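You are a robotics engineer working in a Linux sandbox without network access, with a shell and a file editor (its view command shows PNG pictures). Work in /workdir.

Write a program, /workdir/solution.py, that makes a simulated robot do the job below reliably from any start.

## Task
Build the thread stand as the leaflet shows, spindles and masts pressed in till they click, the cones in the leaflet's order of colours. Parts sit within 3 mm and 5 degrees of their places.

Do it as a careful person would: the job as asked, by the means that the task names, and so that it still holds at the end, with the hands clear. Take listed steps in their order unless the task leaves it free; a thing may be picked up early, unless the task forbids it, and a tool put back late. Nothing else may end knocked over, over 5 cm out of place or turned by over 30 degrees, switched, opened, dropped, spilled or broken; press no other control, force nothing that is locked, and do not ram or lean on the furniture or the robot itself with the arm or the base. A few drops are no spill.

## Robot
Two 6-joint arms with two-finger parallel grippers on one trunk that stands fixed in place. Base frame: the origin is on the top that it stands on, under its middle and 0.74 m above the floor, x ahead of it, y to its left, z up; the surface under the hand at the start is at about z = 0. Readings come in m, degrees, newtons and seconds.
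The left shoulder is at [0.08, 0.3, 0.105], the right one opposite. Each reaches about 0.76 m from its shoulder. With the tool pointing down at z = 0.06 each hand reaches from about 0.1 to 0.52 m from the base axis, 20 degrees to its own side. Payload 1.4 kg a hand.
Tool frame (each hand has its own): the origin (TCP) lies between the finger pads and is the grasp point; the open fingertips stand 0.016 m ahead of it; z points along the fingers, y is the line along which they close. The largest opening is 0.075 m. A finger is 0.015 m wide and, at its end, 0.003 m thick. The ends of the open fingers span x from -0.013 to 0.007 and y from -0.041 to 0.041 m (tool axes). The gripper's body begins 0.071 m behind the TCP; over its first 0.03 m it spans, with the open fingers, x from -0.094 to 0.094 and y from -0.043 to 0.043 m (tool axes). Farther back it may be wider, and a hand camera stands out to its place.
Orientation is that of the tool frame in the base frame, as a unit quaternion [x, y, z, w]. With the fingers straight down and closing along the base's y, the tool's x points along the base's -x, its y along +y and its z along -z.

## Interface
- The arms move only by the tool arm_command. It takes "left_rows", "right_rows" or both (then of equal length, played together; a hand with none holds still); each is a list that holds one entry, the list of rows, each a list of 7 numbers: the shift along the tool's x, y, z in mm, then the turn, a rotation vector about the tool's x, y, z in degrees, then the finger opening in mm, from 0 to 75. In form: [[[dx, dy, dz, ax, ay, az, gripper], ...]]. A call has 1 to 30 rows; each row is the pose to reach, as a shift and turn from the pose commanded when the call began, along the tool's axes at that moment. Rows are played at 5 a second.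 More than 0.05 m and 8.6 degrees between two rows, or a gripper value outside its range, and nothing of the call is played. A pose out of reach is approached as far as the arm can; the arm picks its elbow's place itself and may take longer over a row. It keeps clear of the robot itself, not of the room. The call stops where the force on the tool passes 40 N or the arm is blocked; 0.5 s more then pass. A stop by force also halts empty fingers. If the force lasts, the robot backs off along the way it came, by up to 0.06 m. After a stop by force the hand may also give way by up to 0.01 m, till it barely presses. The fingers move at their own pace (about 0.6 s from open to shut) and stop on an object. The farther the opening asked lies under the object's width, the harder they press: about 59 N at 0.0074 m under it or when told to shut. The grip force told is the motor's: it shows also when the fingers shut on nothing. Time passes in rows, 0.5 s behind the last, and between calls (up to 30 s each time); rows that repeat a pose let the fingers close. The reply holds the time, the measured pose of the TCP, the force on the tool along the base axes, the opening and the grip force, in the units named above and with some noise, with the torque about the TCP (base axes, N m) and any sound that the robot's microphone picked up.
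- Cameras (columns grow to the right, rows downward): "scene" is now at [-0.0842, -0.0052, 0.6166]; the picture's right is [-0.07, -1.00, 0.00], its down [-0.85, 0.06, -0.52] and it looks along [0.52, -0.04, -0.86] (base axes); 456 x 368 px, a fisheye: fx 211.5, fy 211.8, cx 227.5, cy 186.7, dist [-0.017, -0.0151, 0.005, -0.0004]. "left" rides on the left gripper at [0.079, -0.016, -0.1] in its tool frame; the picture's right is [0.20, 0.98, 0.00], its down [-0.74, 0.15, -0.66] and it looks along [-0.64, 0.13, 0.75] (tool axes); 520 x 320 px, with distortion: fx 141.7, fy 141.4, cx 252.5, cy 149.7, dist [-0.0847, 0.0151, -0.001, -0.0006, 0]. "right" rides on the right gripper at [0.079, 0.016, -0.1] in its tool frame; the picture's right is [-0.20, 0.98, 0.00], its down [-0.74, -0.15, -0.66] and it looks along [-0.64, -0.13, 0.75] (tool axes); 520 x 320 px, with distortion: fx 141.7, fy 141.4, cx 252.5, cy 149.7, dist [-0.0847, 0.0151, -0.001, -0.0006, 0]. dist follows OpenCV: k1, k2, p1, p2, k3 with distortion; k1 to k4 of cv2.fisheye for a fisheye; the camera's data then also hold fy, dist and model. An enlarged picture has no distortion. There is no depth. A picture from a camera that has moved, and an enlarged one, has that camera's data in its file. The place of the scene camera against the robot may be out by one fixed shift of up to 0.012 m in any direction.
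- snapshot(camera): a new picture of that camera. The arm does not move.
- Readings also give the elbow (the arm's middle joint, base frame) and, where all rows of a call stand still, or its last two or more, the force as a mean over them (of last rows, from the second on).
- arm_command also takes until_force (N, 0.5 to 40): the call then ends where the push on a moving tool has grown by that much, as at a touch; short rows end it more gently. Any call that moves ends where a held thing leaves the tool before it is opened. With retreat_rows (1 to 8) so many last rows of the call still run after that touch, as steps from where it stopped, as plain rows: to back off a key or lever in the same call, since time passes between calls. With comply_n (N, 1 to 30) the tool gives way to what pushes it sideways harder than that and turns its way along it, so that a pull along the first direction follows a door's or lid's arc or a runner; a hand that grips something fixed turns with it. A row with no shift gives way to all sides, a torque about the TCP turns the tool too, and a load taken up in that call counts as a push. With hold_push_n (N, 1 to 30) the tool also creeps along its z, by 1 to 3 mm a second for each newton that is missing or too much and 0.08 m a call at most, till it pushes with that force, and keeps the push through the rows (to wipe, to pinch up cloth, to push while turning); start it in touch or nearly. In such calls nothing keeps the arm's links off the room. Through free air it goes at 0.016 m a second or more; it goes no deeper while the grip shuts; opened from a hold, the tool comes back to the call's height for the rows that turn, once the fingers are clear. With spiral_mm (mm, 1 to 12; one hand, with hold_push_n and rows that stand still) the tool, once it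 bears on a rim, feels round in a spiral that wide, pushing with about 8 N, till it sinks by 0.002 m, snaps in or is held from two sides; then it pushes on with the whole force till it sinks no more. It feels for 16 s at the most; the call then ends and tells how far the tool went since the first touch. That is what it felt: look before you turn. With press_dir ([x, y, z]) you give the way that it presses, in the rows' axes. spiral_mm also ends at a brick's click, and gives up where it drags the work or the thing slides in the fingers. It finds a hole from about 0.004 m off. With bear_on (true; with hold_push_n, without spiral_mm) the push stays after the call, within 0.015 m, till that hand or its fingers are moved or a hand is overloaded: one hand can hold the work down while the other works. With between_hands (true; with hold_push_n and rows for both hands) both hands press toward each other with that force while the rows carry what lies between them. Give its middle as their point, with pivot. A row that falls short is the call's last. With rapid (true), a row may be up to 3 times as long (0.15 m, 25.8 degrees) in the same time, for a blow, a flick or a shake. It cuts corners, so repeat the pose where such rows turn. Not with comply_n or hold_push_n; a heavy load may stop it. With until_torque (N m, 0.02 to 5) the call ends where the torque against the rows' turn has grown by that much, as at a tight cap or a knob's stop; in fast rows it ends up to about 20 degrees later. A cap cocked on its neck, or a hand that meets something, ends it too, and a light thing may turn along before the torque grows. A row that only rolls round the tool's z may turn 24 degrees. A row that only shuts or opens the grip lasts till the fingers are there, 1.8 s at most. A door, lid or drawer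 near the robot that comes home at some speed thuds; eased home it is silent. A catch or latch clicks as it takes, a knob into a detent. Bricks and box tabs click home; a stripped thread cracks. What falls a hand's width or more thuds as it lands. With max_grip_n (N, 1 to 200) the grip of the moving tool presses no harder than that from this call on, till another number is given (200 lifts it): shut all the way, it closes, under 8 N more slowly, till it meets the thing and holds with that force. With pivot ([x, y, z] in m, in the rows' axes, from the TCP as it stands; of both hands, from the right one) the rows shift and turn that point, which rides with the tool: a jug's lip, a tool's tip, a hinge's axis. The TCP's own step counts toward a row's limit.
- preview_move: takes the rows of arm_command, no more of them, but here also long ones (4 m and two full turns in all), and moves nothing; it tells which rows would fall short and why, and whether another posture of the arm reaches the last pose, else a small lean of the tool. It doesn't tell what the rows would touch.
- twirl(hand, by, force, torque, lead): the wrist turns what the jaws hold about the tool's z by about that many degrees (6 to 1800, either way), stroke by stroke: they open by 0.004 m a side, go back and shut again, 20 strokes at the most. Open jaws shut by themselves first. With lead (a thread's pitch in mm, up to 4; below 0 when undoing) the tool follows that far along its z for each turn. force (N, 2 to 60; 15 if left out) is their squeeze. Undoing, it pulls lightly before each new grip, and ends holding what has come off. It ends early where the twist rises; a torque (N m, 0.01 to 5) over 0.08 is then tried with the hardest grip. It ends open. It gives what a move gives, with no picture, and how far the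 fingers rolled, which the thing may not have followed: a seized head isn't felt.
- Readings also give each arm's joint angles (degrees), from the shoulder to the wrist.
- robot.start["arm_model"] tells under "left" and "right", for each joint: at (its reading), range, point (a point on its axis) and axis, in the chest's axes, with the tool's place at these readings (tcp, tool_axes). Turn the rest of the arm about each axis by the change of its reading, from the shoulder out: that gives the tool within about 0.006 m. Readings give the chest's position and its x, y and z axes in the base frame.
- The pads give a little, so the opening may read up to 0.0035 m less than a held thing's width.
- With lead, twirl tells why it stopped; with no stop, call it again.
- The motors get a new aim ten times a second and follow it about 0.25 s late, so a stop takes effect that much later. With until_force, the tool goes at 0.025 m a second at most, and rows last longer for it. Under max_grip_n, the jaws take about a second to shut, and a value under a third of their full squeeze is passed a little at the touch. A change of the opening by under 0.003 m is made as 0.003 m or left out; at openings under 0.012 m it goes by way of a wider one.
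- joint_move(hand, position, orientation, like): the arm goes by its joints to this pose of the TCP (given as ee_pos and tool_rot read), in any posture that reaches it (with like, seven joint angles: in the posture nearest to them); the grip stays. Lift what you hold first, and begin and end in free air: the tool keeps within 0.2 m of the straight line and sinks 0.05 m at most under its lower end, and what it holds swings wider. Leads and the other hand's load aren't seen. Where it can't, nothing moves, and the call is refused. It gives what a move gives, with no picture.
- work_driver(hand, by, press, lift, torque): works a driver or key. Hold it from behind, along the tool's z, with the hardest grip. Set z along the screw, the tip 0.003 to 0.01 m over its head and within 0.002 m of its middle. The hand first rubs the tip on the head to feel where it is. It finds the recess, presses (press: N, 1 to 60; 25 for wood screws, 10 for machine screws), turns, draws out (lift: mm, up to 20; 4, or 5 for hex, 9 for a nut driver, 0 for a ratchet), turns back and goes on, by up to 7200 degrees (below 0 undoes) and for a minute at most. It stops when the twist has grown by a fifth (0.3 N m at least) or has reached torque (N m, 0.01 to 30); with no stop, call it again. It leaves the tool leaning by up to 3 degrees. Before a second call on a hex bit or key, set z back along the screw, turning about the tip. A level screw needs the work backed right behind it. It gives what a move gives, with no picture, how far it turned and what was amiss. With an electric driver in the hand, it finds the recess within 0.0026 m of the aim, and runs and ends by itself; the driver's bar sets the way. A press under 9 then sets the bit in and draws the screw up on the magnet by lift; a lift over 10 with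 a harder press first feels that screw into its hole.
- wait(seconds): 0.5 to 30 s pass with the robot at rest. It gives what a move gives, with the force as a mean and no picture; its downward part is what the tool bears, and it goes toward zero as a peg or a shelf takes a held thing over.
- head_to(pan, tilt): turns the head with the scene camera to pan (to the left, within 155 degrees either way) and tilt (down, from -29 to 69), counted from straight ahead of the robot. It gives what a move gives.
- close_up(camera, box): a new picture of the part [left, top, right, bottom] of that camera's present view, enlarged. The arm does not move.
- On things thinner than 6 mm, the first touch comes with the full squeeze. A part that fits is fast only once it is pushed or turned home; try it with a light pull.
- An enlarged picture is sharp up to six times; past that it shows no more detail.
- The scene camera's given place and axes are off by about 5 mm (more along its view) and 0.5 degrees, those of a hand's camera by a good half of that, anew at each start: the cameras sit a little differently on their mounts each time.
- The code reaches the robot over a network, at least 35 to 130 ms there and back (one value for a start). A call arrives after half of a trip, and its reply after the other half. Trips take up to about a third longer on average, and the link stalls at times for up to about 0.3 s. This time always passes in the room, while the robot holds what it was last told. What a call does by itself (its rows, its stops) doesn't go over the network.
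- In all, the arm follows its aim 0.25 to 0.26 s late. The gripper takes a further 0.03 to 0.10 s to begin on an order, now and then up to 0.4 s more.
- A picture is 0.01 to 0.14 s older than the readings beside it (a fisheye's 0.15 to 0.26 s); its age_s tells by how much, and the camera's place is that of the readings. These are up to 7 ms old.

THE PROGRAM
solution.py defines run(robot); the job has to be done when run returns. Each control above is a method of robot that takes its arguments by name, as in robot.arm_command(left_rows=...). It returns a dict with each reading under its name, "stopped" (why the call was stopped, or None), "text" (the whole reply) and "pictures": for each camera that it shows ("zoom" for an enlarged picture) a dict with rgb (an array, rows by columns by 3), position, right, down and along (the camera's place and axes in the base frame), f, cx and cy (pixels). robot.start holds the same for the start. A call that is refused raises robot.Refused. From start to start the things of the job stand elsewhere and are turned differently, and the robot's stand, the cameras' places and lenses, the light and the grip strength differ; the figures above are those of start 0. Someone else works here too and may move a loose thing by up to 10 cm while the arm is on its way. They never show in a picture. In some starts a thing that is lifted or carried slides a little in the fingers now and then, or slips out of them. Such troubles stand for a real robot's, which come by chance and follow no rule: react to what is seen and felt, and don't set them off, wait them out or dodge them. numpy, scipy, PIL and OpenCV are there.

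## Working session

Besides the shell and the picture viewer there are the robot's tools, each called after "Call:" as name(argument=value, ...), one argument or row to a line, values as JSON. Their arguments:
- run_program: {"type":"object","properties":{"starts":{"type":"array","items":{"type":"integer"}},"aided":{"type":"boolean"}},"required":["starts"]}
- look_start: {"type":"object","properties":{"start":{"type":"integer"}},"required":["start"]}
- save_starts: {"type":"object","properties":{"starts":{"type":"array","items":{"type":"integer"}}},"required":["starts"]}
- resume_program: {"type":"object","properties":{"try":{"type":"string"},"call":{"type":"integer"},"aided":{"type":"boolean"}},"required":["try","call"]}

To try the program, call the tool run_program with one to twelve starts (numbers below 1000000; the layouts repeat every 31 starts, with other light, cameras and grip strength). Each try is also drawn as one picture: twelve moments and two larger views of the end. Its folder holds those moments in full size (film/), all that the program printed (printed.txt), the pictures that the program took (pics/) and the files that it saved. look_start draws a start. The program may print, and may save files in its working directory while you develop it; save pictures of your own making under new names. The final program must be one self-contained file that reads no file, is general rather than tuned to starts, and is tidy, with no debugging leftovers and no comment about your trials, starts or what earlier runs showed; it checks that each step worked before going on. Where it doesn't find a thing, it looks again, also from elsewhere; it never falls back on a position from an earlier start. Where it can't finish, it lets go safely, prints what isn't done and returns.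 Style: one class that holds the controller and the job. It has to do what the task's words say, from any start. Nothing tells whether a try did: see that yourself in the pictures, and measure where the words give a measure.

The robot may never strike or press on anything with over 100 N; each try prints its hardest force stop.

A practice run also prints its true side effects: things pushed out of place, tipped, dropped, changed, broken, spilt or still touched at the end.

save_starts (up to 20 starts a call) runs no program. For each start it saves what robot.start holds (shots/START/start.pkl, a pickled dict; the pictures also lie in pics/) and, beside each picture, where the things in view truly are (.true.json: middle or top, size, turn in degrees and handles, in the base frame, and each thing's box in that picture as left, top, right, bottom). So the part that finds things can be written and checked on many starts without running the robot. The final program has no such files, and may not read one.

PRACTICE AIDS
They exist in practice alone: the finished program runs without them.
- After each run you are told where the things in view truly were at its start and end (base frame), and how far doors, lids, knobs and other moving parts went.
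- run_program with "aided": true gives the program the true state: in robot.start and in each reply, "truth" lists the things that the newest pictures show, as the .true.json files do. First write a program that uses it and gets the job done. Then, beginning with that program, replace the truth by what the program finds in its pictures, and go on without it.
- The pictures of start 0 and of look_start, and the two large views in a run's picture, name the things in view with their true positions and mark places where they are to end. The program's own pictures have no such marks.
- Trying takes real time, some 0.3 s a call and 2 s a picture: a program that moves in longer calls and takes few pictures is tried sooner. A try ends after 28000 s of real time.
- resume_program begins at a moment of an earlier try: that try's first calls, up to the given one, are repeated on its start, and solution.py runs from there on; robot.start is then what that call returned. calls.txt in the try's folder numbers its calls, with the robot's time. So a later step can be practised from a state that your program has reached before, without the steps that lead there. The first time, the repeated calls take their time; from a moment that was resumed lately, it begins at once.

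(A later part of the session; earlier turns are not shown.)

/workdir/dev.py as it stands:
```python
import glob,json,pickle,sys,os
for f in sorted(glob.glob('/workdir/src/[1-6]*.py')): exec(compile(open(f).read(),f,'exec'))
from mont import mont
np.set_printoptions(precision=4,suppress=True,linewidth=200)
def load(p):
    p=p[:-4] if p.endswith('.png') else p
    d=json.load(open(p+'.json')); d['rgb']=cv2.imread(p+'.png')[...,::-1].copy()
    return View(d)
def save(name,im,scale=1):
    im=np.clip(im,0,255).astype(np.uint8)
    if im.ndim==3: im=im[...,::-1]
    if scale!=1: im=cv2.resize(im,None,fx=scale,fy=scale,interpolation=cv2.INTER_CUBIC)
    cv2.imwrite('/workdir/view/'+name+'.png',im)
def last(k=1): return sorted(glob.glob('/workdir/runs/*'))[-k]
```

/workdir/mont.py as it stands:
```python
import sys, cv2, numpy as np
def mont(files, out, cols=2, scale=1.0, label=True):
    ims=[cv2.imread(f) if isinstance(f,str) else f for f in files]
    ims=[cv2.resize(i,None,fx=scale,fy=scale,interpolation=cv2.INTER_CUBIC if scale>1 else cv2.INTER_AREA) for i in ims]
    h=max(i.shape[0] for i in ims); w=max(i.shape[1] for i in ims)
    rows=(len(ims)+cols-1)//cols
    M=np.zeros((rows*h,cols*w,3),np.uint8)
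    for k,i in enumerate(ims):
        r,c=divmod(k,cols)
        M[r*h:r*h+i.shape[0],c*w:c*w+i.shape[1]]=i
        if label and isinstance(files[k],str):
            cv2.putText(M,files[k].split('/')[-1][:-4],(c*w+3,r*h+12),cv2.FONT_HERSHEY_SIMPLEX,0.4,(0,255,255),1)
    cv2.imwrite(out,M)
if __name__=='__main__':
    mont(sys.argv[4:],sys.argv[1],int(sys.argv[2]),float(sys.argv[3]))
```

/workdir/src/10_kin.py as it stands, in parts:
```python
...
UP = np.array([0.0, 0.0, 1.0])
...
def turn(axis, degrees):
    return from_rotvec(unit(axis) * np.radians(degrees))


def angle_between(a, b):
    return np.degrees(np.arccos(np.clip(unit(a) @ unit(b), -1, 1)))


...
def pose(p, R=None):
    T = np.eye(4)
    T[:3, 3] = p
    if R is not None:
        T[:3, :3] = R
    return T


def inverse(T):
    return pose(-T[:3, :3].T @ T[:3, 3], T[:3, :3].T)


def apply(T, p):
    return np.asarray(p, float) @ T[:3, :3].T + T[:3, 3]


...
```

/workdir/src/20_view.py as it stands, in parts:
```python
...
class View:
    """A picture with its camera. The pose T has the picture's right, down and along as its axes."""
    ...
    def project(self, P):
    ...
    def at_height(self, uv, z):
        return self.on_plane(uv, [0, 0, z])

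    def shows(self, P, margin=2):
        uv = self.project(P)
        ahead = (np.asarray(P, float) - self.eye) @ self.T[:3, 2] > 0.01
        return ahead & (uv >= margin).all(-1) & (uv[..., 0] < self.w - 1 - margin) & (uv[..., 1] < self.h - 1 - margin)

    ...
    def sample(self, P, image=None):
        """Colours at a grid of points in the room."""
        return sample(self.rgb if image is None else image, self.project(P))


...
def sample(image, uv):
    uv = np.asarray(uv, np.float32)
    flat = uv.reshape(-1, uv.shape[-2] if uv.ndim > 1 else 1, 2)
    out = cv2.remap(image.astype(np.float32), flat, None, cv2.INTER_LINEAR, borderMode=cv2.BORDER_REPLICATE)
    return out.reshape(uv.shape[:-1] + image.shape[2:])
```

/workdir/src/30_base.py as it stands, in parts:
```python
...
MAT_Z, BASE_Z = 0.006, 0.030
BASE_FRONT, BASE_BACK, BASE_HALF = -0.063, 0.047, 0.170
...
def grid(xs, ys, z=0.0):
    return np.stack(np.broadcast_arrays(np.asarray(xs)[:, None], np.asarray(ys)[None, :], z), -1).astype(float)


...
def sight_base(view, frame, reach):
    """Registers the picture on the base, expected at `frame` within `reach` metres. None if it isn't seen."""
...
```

View /workdir/view/a.png

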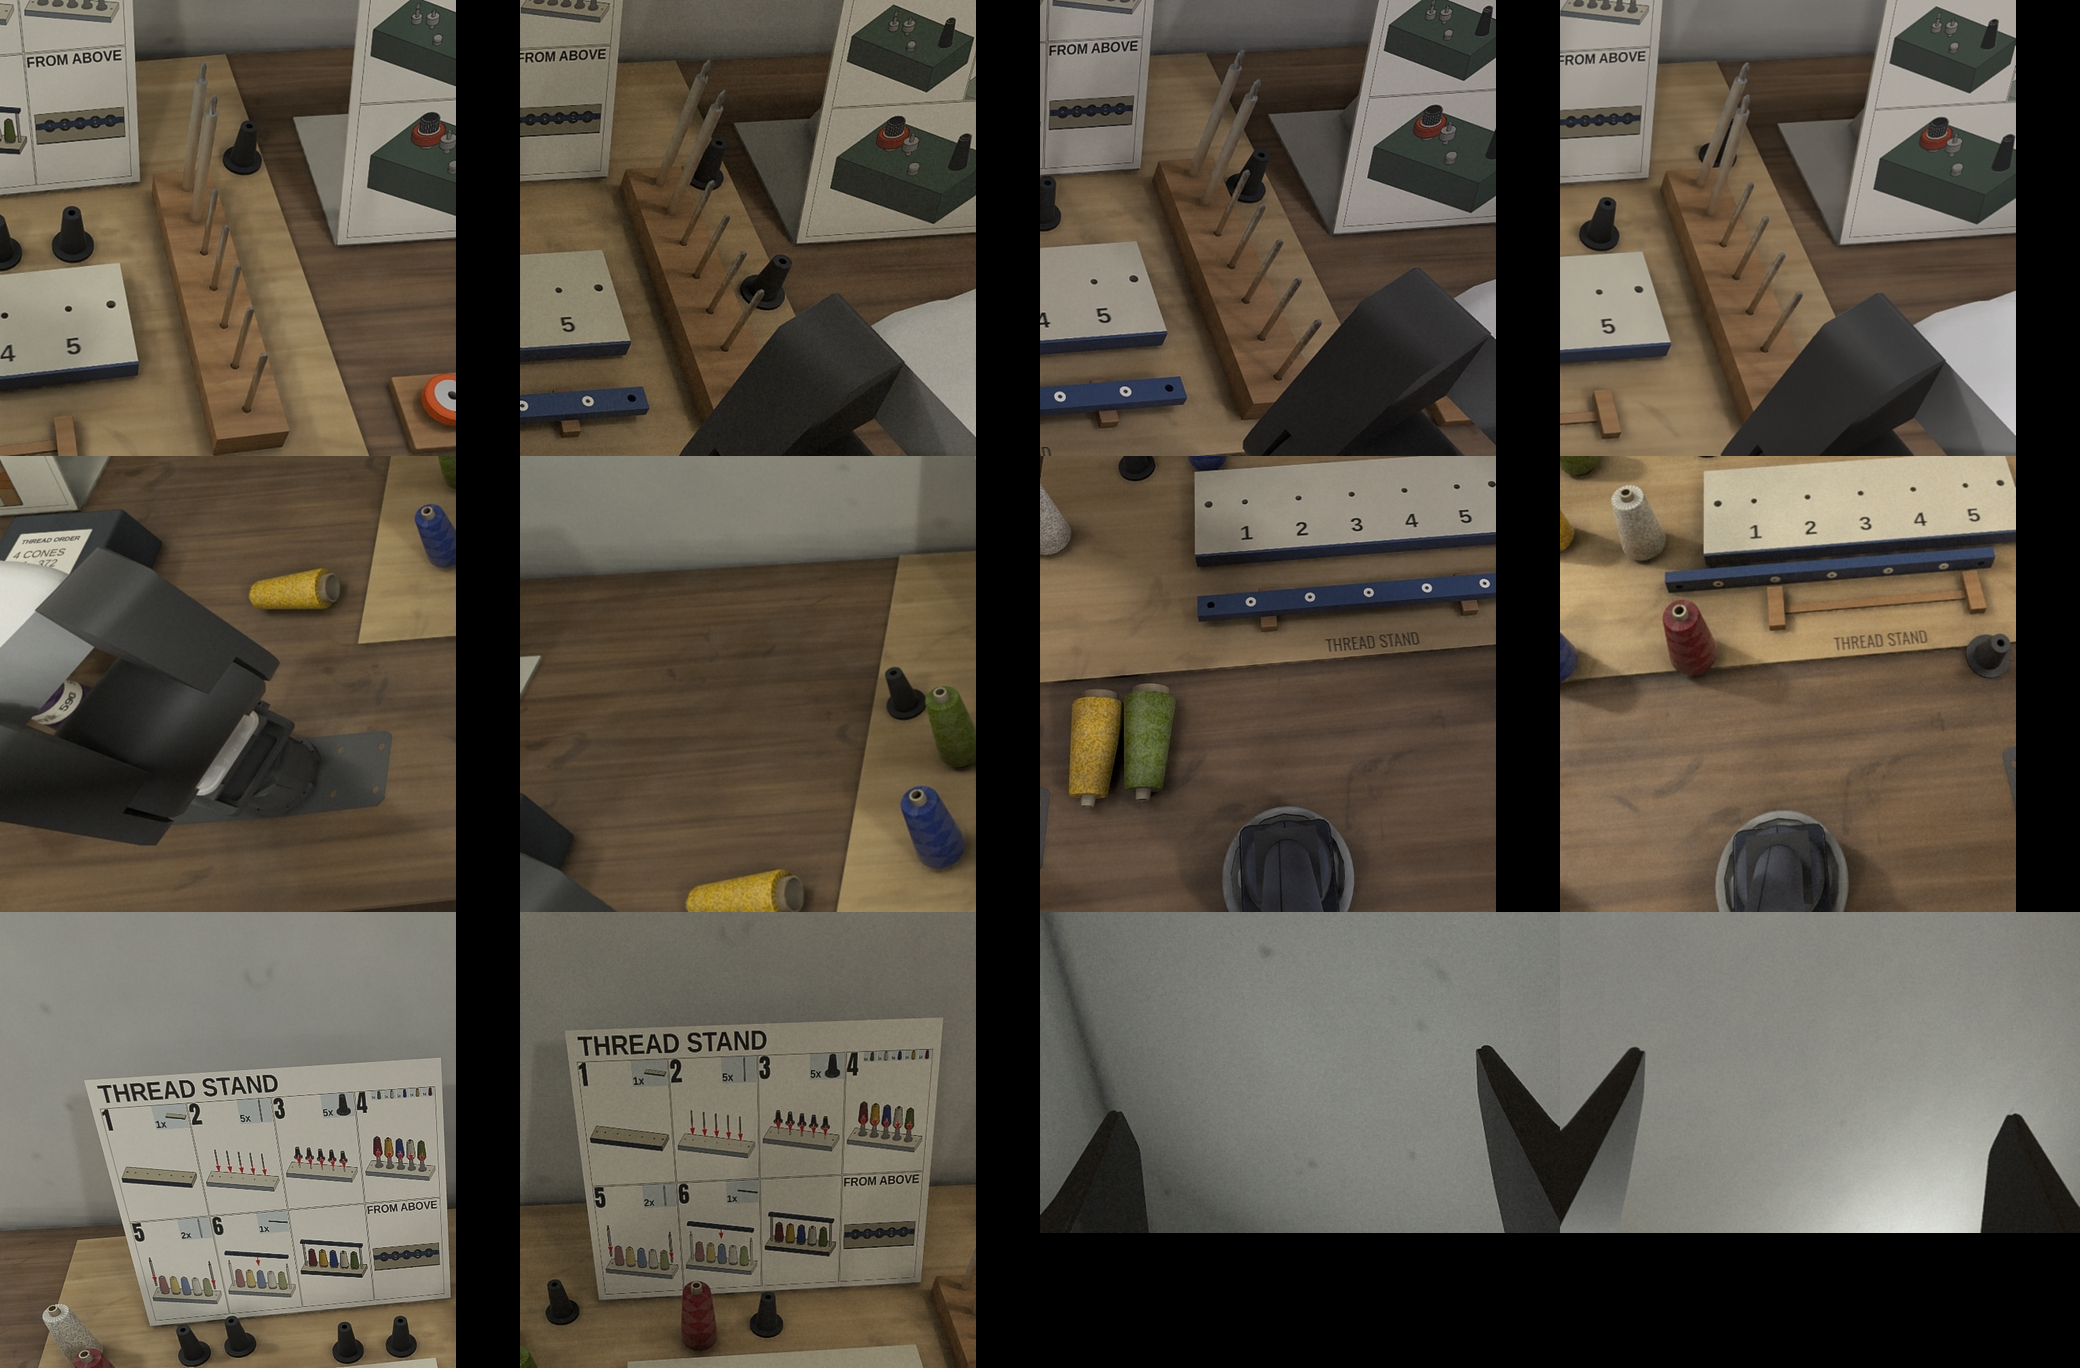

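```bash
cd /workdir && cat > src/40_shapes.py <<'EOF'


# ---------------------------------------------------------------- solids

class Round:
    """A cone's frustum round the z axis."""

    def __init__(self, z0, r0, z1, r1):
        self.z0, self.r0, self.z1, self.r1 = z0, r0, z1, r1
        self.corners = np.vstack([self.ring(z0, r0, 40), self.ring(z1, r1, 40)])

    @staticmethod
    def ring(z, r, n):
        a = np.arange(n) * 2 * np.pi / n
        return np.c_[r * np.cos(a), r * np.sin(a), np.full(n, z)]

    def distance(self, p):
        z = p[..., 2]
        side = np.hypot(p[..., 0], p[..., 1]) - np.interp(z, [self.z0, self.z1], [self.r0, self.r1])
        end = np.maximum(self.z0 - z, z - self.z1)
        return np.hypot(np.maximum(side, 0), np.maximum(end, 0)) + np.minimum(np.maximum(side, end), 0)

    def surface(self, step):
        t = np.linspace(0, 1, int((self.z1 - self.z0) / step) + 2)
        return np.vstack([self.ring(z, r, int(6.3 * r / step) + 3)
                          for z, r in zip(self.z0 + t * (self.z1 - self.z0), self.r0 + t * (self.r1 - self.r0))])


class Block:
    """A box, given by its spans along x, y and z. With `end` its section changes along z to those spans."""

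    def __init__(self, x, y, z, end=None):
        self.low, self.high = np.array([x, y, z], float).T
        self.corners = np.array([[a, b, c] for c, (xs, ys) in zip(z, ((x, y), end or (x, y))) for a in xs for b in ys])

    def distance(self, p):
        d = np.maximum(self.low - p, p - self.high)
        return np.sqrt((np.maximum(d, 0) ** 2).sum(-1)) + np.minimum(d.max(-1), 0)

    def surface(self, step):
        points = self.corners.reshape(2, 2, 2, 3)
        for axis in range(3):
            a, b = np.take(points, [0], axis), np.take(points, [1], axis)
            count = int(np.linalg.norm(b - a, axis=-1).max() / step) + 2
            points = np.concatenate([a + t * (b - a) for t in np.linspace(0, 1, count)], axis)
        outer = np.ones(points.shape[:3], bool)
        outer[1:-1, 1:-1, 1:-1] = False
        return points[outer]


def lathe(*profile):
    """Frusta through a profile of (height, radius) in mm."""
    return [Round(*np.array([*a, *b]) / 1000) for a, b in zip(profile, profile[1:]) if b[0] > a[0]]


class Thing:
    """Convex solids at a pose. A part's frame has its origin in the middle of its foot, and z up."""

    def __init__(self, kind, T, solids=None, colour=None):
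        self.kind, self.T = kind, T
        self.solids = SHAPES[kind] if solids is None else solids
        self.colour = colour or COLOUR_OF.get(kind)
        self.corners = np.vstack([s.corners for s in self.solids])
        self.middle = (self.corners.min(0) + self.corners.max(0)) / 2
        self.radius = np.linalg.norm(self.corners - self.middle, axis=1).max()
        self.height = self.corners[:, 2].max()

    def at(self, T):
        return Thing(self.kind, T, self.solids, self.colour)

    @property
    def centre(self):
        return apply(self.T, self.middle)

    @property
    def outline(self):
        return apply(self.T, self.corners)

    @property
    def lean(self):
        return angle_between(self.T[:3, 2], UP)

    def distance(self, P):
        p = (P - self.T[:3, 3]) @ self.T[:3, :3]
        return np.min([s.distance(p) for s in self.solids], axis=0)

    def surface(self, step):
        return np.vstack([s.surface(step) for s in self.solids])


SHAPES = {
    'spindle': lathe((0, 1.2), (3, 3), (98, 3), (101, 1.2)),
    'mast': lathe((0, 2), (3, 4), (18, 4), (18, 5.5), (153, 5.5), (153, 3), (163, 3), (168, 1)),
    'holder': lathe((0, 21), (4, 21), (4, 14), (50, 8)),
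    'cone': lathe((0, 18), (6, 17.5), (6, 22.5), (87, 16.5), (87, 7), (95, 6)),
    'bar': [Block((-0.011, 0.011), (-0.168, 0.168), (0, 0.012))],
    'base': [Block((-0.066, BASE_BACK), (-BASE_HALF, BASE_HALF), (MAT_Z - BASE_Z, 0))],
    'rack': [Block((-0.158, 0.158), (-0.025, 0.025), (0, 0.03))],
}
COLOUR_OF = {'spindle': 'steel', 'mast': 'steel', 'holder': 'black', 'bar': 'navy', 'rack': 'wood'}
EOF
cat >> dev.py <<'EOF'
def survey_log(s,run='008'):
    d=pickle.load(open(f'/workdir/runs/{run}_start{s}/log.pkl','rb'))
    t=[t for t in d['truth'] if t['name']=='stand base'][0]
    base=pose([*t['centre'][:2],0.03],turn(UP,t['yaw']+90))@pose([0.0095,0,0])
    g=sight_base(View(d['base']),base,0.04)
    return d,base,g.view.T
def draw(view,thing,im,k=1,col=(255,0,255)):
    for s in thing.solids:
        uv=(view.project(apply(thing.T,s.corners))+0.5)*k-0.5
        cv2.polylines(im,[np.round(cv2.convexHull(uv.astype(np.float32))*16).astype(np.int32)],True,col,1,cv2.LINE_AA,4)
def crop(view,things,k=4,pad=10,size=None,lines=True):
    im=cv2.resize(view.rgb,None,fx=k,fy=k,interpolation=cv2.INTER_CUBIC)
    if lines:
        for t in things: draw(view,t,im,k)
    uv=view.project(things[0].outline); lo=np.maximum((uv.min(0)-pad)*k,0).astype(int); hi=((uv.max(0)+pad)*k).astype(int)
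    return im[lo[1]:hi[1],lo[0]:hi[0],::-1].copy()
EOF
cat > t11.py <<'EOF'
from dev import *
d,base,C=survey_log(11)
print([ (t['name'],t['centre'],t['size'],t['yaw']) for t in d['truth'] if t['name'] not in('spindle','cone holder','machine cone')])
v=View(d['rack'],C)
def loc(uv,z): return apply(inverse(base),v.at_height(np.array(uv,float),z))
for z in (0.036,0.040,0.044): print(z,loc([[217,438],[287,431],[153,174],[215,171],[247,409],[235,365],[205,252]],z).round(4).tolist())
print(loc([[219,449],[287,444]],0.006))
print('nb leaflet',loc([[337,244],[456,238],[293,116]],0.0), 'own',loc([[140,184],[0,190]],0.006),'mat',loc([[228,55],[366,455]],0.006))
v=View(d['leaflet'],C); 
print(loc([[150,413],[456,388]],0.006))
c=np.array([[85,167],[441,146]],float)
for z in (0.2,0.24,0.28,0.3): print(z,loc(c,z).tolist())
EOF
python3 t11.py; python3 - <<'EOF'
import json
d=json.load(open('/workdir/shots/11/pics/000_scene.true.json')); print(d.keys()); print({k:v for k,v in d.items() if k!='things'})
EOF
```

```text
[('stand base', [0.339, 0.1, 0.018], [0.34, 0.113, 0.024], -87.0), ('guide bar', [0.161, 0.088, 0.017], [0.336, 0.022, 0.012], -118.0), ('mast', [0.446, -0.146, 0.104], [0.011, 0.011, 0.168], 3.0), ('mast', [0.488, -0.144, 0.104], [0.011, 0.011, 0.168], 3.0)]
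0.036 [[-0.147, -0.2209, 0.006], [-0.1482, -0.2784, 0.006], [0.1517, -0.2203, 0.006], [0.1477, -0.284, 0.006], [-0.1244, -0.2511, 0.006], [-0.0817, -0.251, 0.006], [0.044, -0.2515, 0.006]]
0.04 [[-0.1489, -0.2199, 0.01], [-0.15, -0.2771, 0.01], [0.1478, -0.2194, 0.01], [0.1438, -0.2826, 0.01], [-0.1264, -0.25, 0.01], [-0.084, -0.2499, 0.01], [0.0408, -0.2504, 0.01]]
0.044 [[-0.1507, -0.219, 0.014], [-0.1519, -0.2758, 0.014], [0.1439, -0.2185, 0.014], [0.14, -0.2812, 0.014], [-0.1284, -0.2488, 0.014], [-0.0863, -0.2487, 0.014], [0.0377, -0.2493, 0.014]]
[[-0.1433 -0.2273 -0.024 ]
 [-0.1461 -0.2851 -0.024 ]]
nb leaflet [[ 0.0656 -0.3964 -0.03  ]
 [ 0.0577 -0.5188 -0.03  ]
 [ 0.2578 -0.4042 -0.03  ]] own [[ 0.1682 -0.211  -0.024 ]
 [ 0.1786 -0.0629 -0.024 ]] mat [[ 0.3685 -0.3525 -0.024 ]
 [-0.1644 -0.3478 -0.024 ]]
[[ 0.1739  0.2127 -0.024 ]
 [ 0.1663 -0.2184 -0.024 ]]
0.2 [[0.47161934336174366, 0.2698723830461031, 0.17], [0.46639882004761907, -0.23609961121986112, 0.17]]
0.24 [[0.38659057072486364, 0.23577956523012356, 0.21], [0.3818697599886501, -0.22176039370302736, 0.21]]
0.28 [[0.3015617980879833, 0.20168674741414383, 0.25], [0.2973406999296809, -0.2074211761861936, 0.25]]
0.3 [[0.2590474117695432, 0.18464033850615402, 0.27], [0.2550761699001966, -0.20025156742777672, 0.27]]
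dict_keys(['time_s', 'things'])
{'time_s': 0.0}
```

```bash
cd /workdir && sed -i "s/'rack': \[Block((-0.158, 0.158), (-0.025, 0.025), (0, 0.03))\]/'rack': [Block((-0.149, 0.149), (-0.03, 0.03), (0, 0.032))]/" src/40_shapes.py && cat > t12.py <<'EOF'
from dev import *
ims=[]
N={'cone holder':('holder',0.025),'machine cone':('cone',0.0475),'mast':('mast',0.084),'spindle':('spindle',0.0505)}
for s,key,name,idx in [(0,'tile01','machine cone',0),(0,'tile01','machine cone',3),(0,'base','cone holder',1),(0,'base','cone holder',4),(11,'rack','mast',0),(11,'rack','spindle',0)]:
    d,base,C=survey_log(s); v=View(d[key],C)
    t=[t for t in d['truth'] if t['name']==name][idx]
    th=Thing(N[name][0],pose(np.array(t['centre'])-[0,0,N[name][1]]))
    k=5 if name!='mast' else 3
    ims+= [crop(v,[th],k,6),crop(v,[th],k,6,lines=False)]
d,base,C=survey_log(18); v=View(d['tile01'],C)
t=[t for t in d['truth'] if t['name']=='machine cone'][1]; print(t)
R=turn(UP,t['yaw'])@turn([1,0,0],-95); th=Thing('cone',pose(t['centre'],R)@pose([0,0,-0.0475]))
ims+= [crop(v,[th],3,8),crop(v,[th],3,8,lines=False)]
mont(ims,'view/a.png',5,1)
EOF
python3 t12.py
```

```text
{'name': 'machine cone', 'centre': [0.119, 0.161, 0.019], 'size': [0.046, 0.044, 0.095], 'yaw': 83.0, 'tilt': 95, 'foot_top_z': [-0.017, 0.054]}
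```

View /workdir/view/a.png

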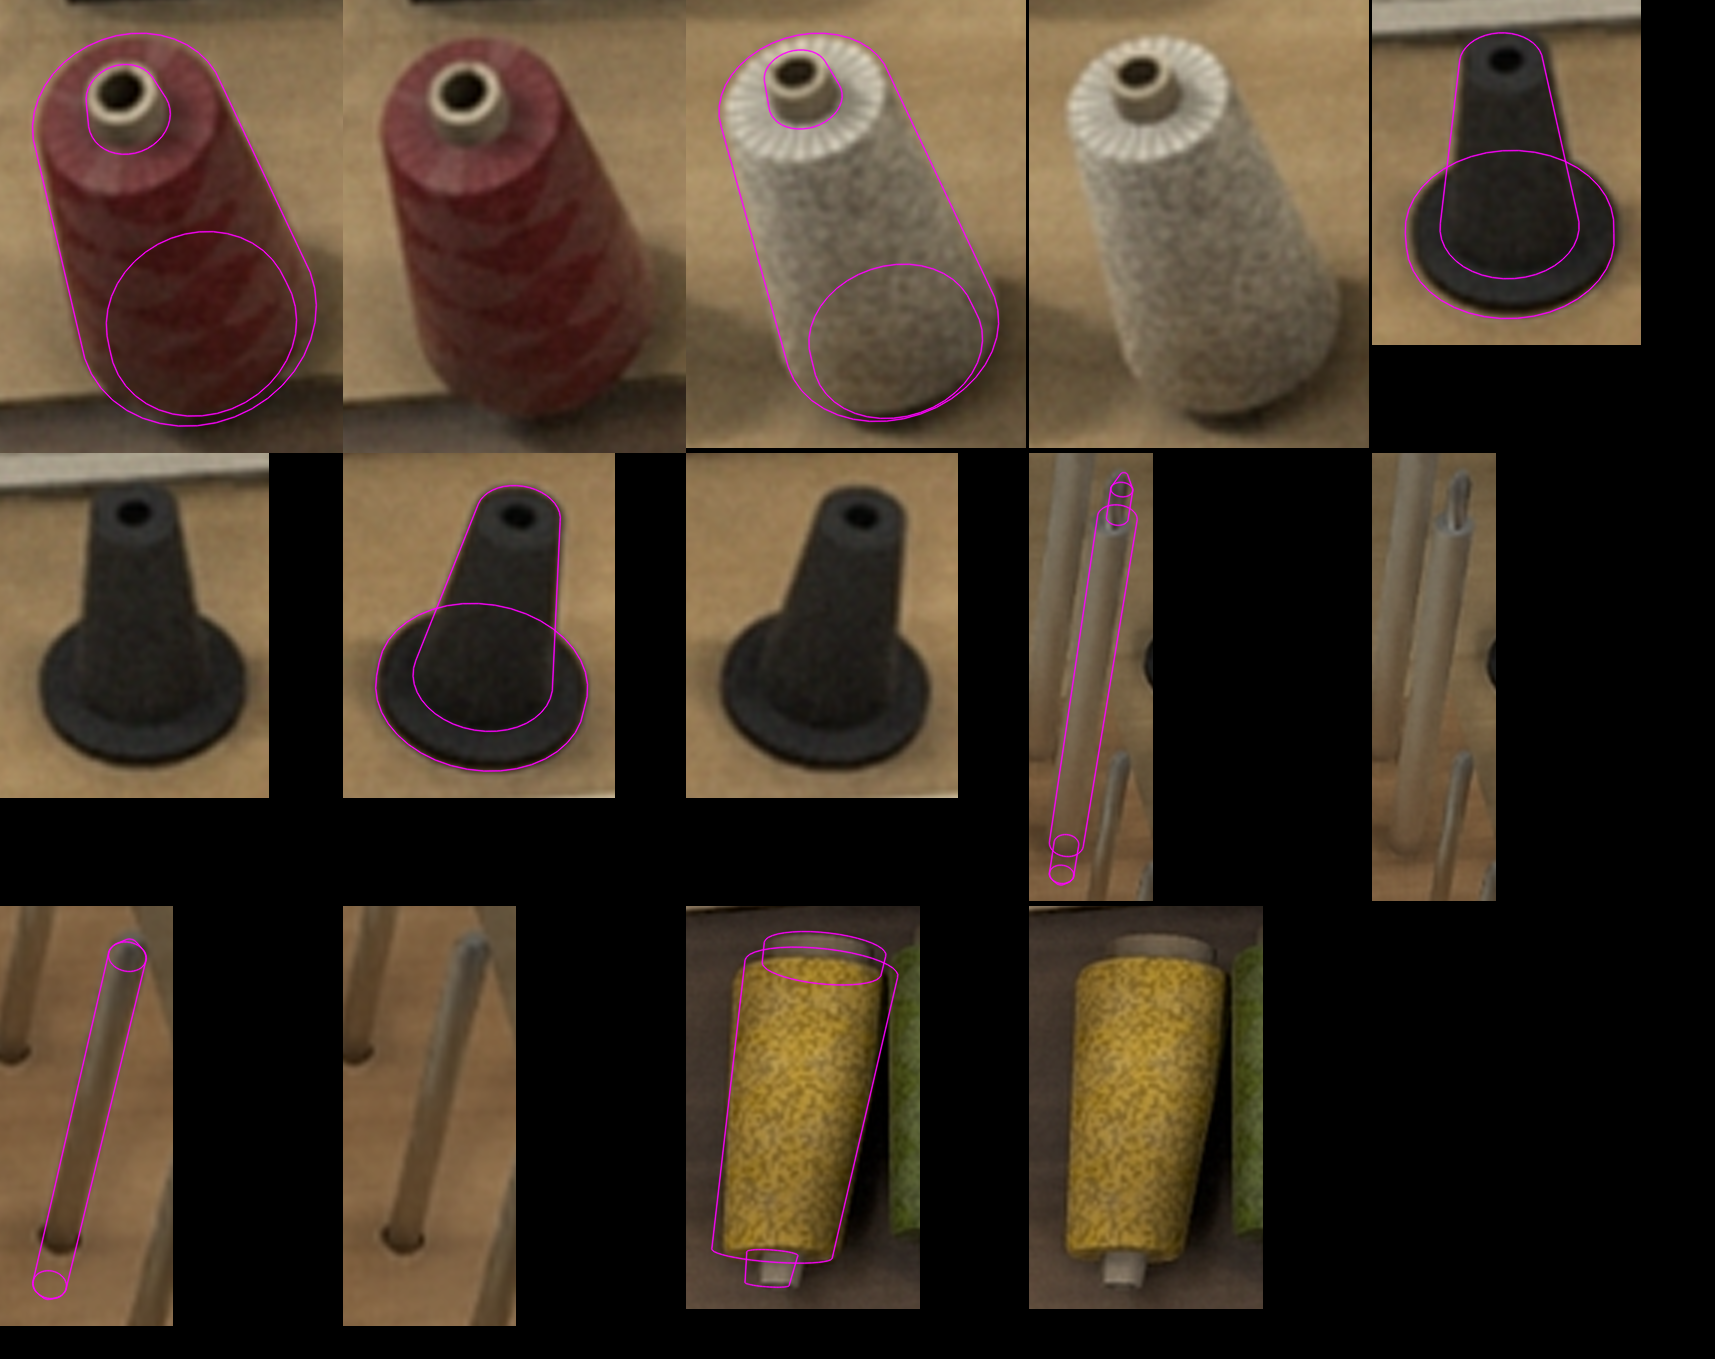

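```bash
cd /workdir && python3 - <<'EOF'
import re
s=open('src/40_shapes.py').read()
s=s.replace("lathe((0, 2), (3, 4), (18, 4), (18, 5.5), (153, 5.5), (153, 3), (163, 3), (168, 1))","lathe((0, 2), (3, 4), (18, 4), (18, 5.5), (150, 5.5), (150, 2.7), (164, 2.7), (168, 1))")
s=s.replace("lathe((0, 21), (4, 21), (4, 14), (50, 8))","lathe((0, 20.6), (4, 20.6), (4, 14), (50, 8.3))")
s=s.replace("lathe((0, 18), (6, 17.5), (6, 22.5), (87, 16.5), (87, 7), (95, 6))","lathe((0, 16.5), (8, 16), (8, 22), (86, 15.7), (86, 6.5), (95, 5.7))")
open('src/40_shapes.py','w').write(s)
EOF
cat > t13.py <<'EOF'
from dev import *
import matplotlib; matplotlib.use('Agg'); import matplotlib.pyplot as plt
S={}
def add(k,rgb,white):
    n=(rgb.reshape(-1,3)+3)/(white+3); S.setdefault(k,[]).append(np.c_[np.log(n[:,0]/n[:,1]),np.log(n[:,2]/n[:,1]),np.log(n.max(1))][np.random.permutation(len(n))[:150]])
for s in [0,1,2,3,4,6,8,11,12,14,16,18]:
    d,base,C=survey_log(s); vb=View(d['base'],C)
    white=np.median(vb.sample(apply(base,grid(np.linspace(-0.03,0.04,8),np.linspace(-0.15,0.15,20)))).reshape(-1,3),0); print(s,white)
    views=[View(d[k],C) for k in d if k.startswith('tile')]
    def take(k,P):
        P=np.array(P).reshape(1,-1,3)
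        for v in views:
            if v.shows(P).all(): add(k,v.sample(P,cv2.GaussianBlur(v.rgb,(0,0),1.2)),white); return
    cones=[t for t in d['truth'] if t['name']=='machine cone']
    r=np.random.uniform(-1,1,(150,3))
    if len(cones)==5:
        for k,t in zip(['red','yellow','blue','white','green'],cones): take(k,np.array(t['centre'])+r*([0.01,0.01,0.025] if t['tilt']<40 else 0.011))
    for t in d['truth']:
        if t['name']=='cone holder' and t['centre'][1]>-0.3: take('black',np.array(t['centre'])+r*[0.005,0.005,0.015])
        if t['name']=='guide bar':
            for y in (-0.087,0.087): take('navy',apply(pose(t['centre'],turn(UP,t['yaw']+90)),[0,y,0]+r*[0.008,0.015,0.004]))
    take('mat',apply(base,[-0.02,-0.2,-0.024]+r*[0.06,0.012,0])); take('mat',apply(base,[0.25,0.3,-0.024]+r*[0.05,0.04,0]))
    take('table',apply(base,[-0.26,-0.03,-0.03]+r*[0.015,0.04,0])); take('table',apply(base,[0.15,0.5,-0.03]+r*[0.05,0.04,0]))
    take('rack',apply(base,[0.0,-0.232,0.008]+r*[0.05,0.008,0])); take('rack',apply(base,[0.0,-0.22,-0.01]+r*[0.05,0.0,0.01]))
    take('base',apply(base,[0.025,0,0]+r*[0.01,0.05,0])); take('side',apply(base,[-0.066,0,-0.012]+r*[0.0,0.05,0.005]))
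    take('leaf',apply(base,[0.187,0.1,0.0]+r*[0.0,0.03,0.0]))
col=dict(red='r',yellow='gold',blue='b',white='gray',green='g',black='k',navy='c',mat='tan',table='brown',rack='orange',base='pink',side='purple',leaf='lime')
fig,ax=plt.subplots(1,2,figsize=(17,8))
for k,v in S.items():
    v=np.vstack(v); print(k,len(v),np.percentile(v,[2,50,98],axis=0).T.round(2).tolist())
    ax[0].plot(v[:,0],v[:,1],'.',ms=2,color=col[k],label=k); ax[1].plot(v[:,1]-v[:,0],v[:,2],'.',ms=2,color=col[k])
ax[0].legend(markerscale=6); ax[0].grid(); ax[1].grid(); plt.tight_layout(); plt.savefig('view/a.png',dpi=80)
EOF
python3 t13.py
```

```text
Traceback (most recent call last):
  File "/workdir/t13.py", line 2, in <module>
    import matplotlib; matplotlib.use('Agg'); import matplotlib.pyplot as plt
    ^^^^^^^^^^^^^^^^^
ModuleNotFoundError: No module named 'matplotlib'
```

View /workdir/view/a.png

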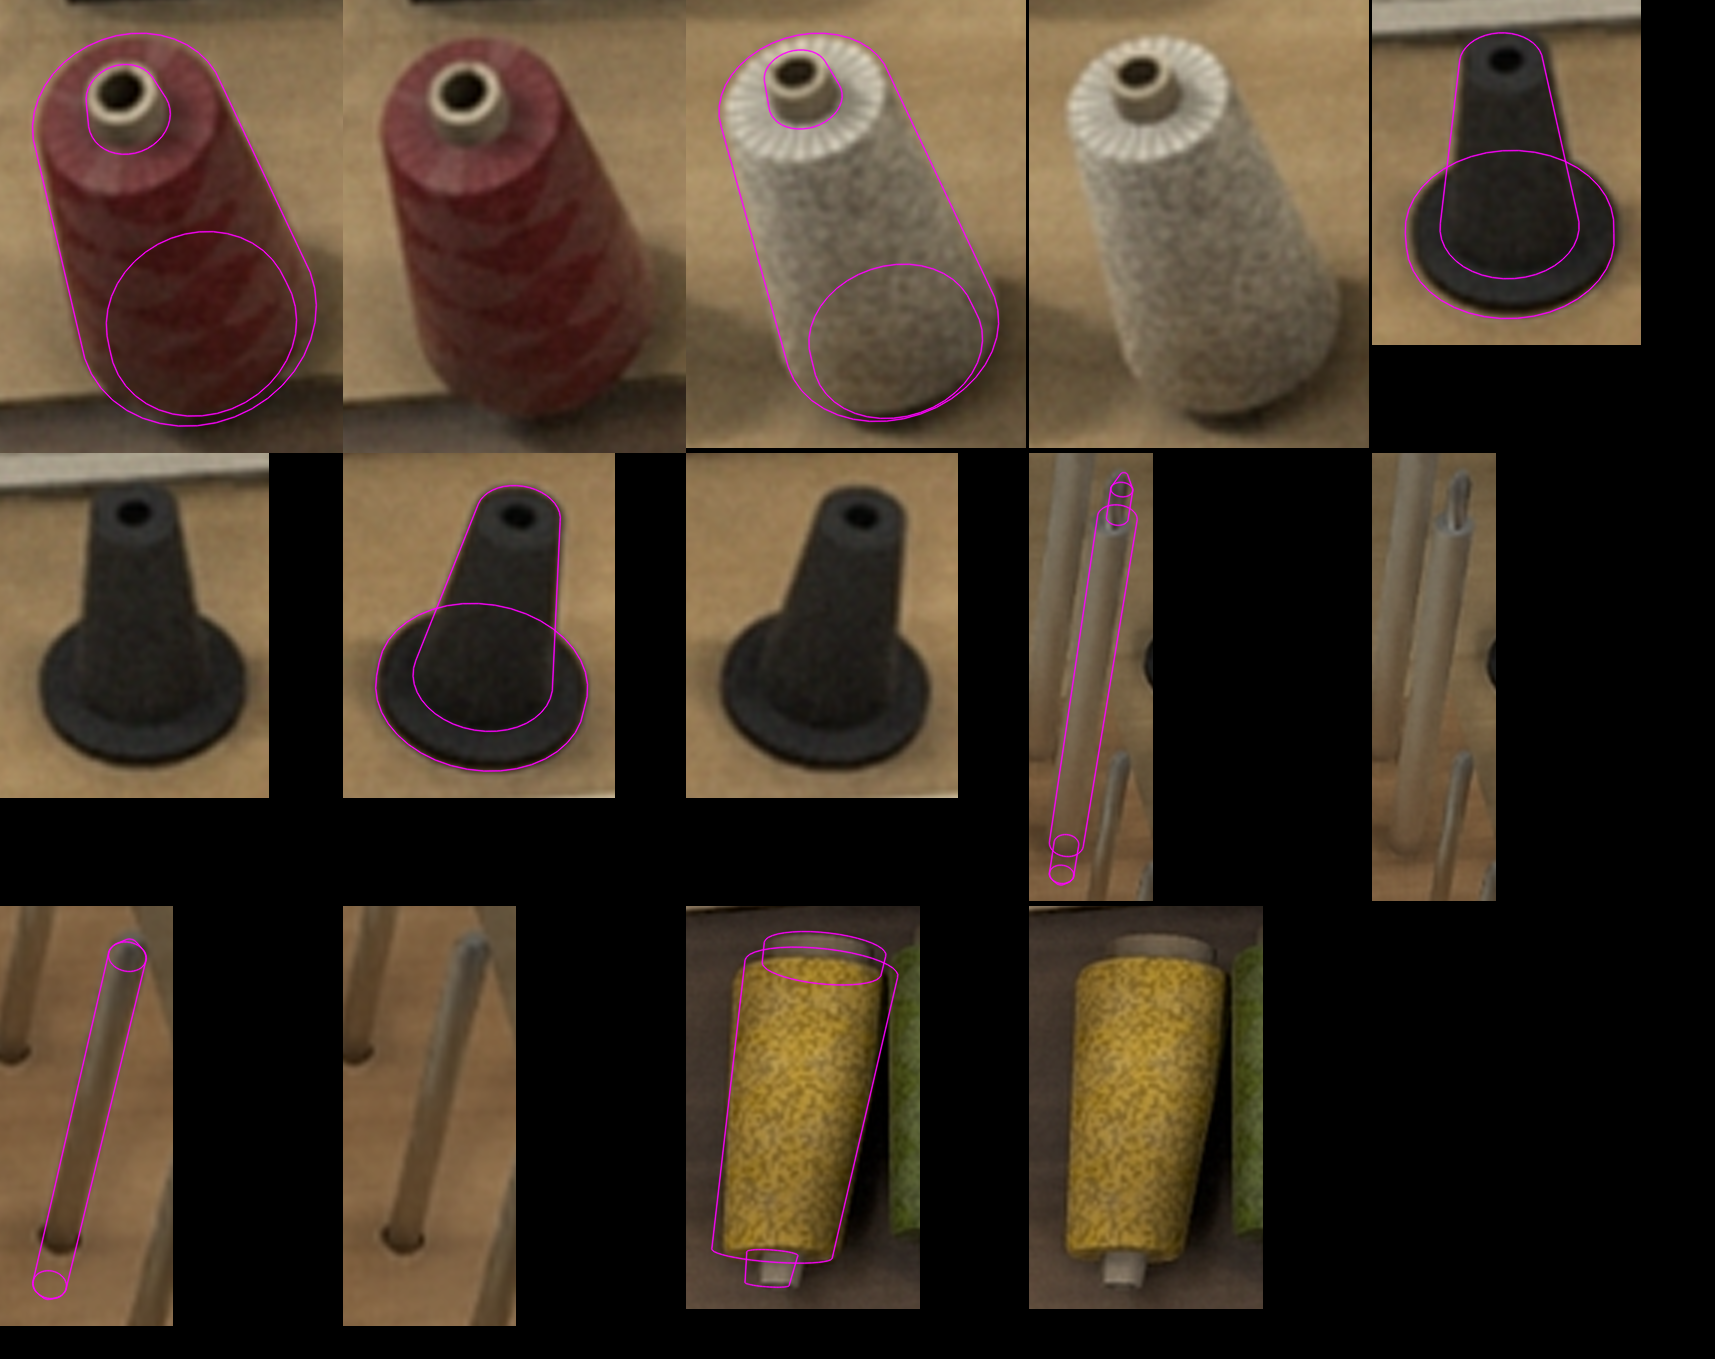

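```bash
cd /workdir && python3 - <<'EOF'
s=open('t13.py').read()
s=s.replace("import matplotlib; matplotlib.use('Agg'); import matplotlib.pyplot as plt\n","")
s=s[:s.index("col=dict")]+'''col=dict(red=(255,0,0),yellow=(230,200,0),blue=(0,0,255),white=(150,150,150),green=(0,170,0),black=(0,0,0),navy=(0,200,200),mat=(210,180,140),table=(120,60,20),rack=(255,130,0),base=(255,150,220),side=(130,0,130),leaf=(0,255,0))
im=np.full((620,1200,3),255,np.uint8)
for k,v in S.items():
    v=np.vstack(v); print(k,len(v),np.percentile(v,[2,50,98],axis=0).T.round(2).tolist())
    for a,b,l in v:
        cv2.circle(im,(int(250+a*200),int(260-b*200)),0,col[k],1); cv2.circle(im,(int(950+(b-a)*130),int(80-l*200)),0,col[k],1)
save('a',im)
'''
open('t13.py','w').write(s)
EOF
rm view/a.png; python3 t13.py
```

```text
0 [200.7275 189.2417 161.7266]
1 [137.9805 130.937  107.8999]
2 [175.5312 167.8662 146.0254]
3 [179.7227 177.7383 152.9805]
4 [174.8135 168.     151.4824]
6 [165.9922 160.3545 136.5615]
8 [171.501  167.0298 146.3828]
11 [165.2061 161.1133 142.    ]
12 [174.0742 173.1797 151.2852]
14 [191.9395 188.6084 172.0371]
16 [171.2031 169.8027 148.8262]
18 [150.9434 143.2681 129.5938]
red 1650 [[0.45, 0.69, 1.0], [-0.06, 0.07, 0.18], [-1.19, -0.82, -0.57]]
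yellow 1650 [[0.13, 0.19, 0.24], [-1.37, -0.87, -0.51], [-0.65, -0.14, 0.12]]
blue 1650 [[-0.37, -0.2, -0.09], [0.45, 0.62, 0.81], [-0.96, -0.48, 0.01]]
white 1650 [[-0.02, 0.02, 0.06], [-0.06, 0.01, 0.06], [-0.73, -0.39, 0.17]]
green 1650 [[-0.17, -0.12, -0.05], [-1.03, -0.63, -0.34], [-1.21, -0.86, -0.27]]
black 7200 [[-0.05, -0.0, 0.05], [-0.03, 0.05, 0.12], [-1.92, -1.64, -0.97]]
navy 3600 [[-0.29, -0.24, -0.03], [0.24, 0.45, 0.49], [-1.33, -0.45, -0.33]]
mat 3300 [[0.11, 0.14, 0.16], [-0.24, -0.2, -0.16], [-0.77, -0.37, -0.17]]
table 3450 [[0.13, 0.15, 0.18], [-0.17, -0.11, -0.07], [-0.82, -0.61, -0.47]]
rack 3600 [[0.22, 0.25, 0.3], [-0.41, -0.29, -0.23], [-1.09, -0.54, -0.25]]
base 1800 [[-0.01, 0.0, 0.01], [-0.01, -0.0, 0.01], [-0.07, 0.0, 0.02]]
side 1800 [[-0.13, -0.06, 0.03], [0.13, 0.28, 0.36], [-1.66, -1.17, -1.0]]
leaf 1800 [[-0.05, -0.0, 0.01], [-0.02, 0.03, 0.09], [-0.72, -0.13, 0.08]]
```

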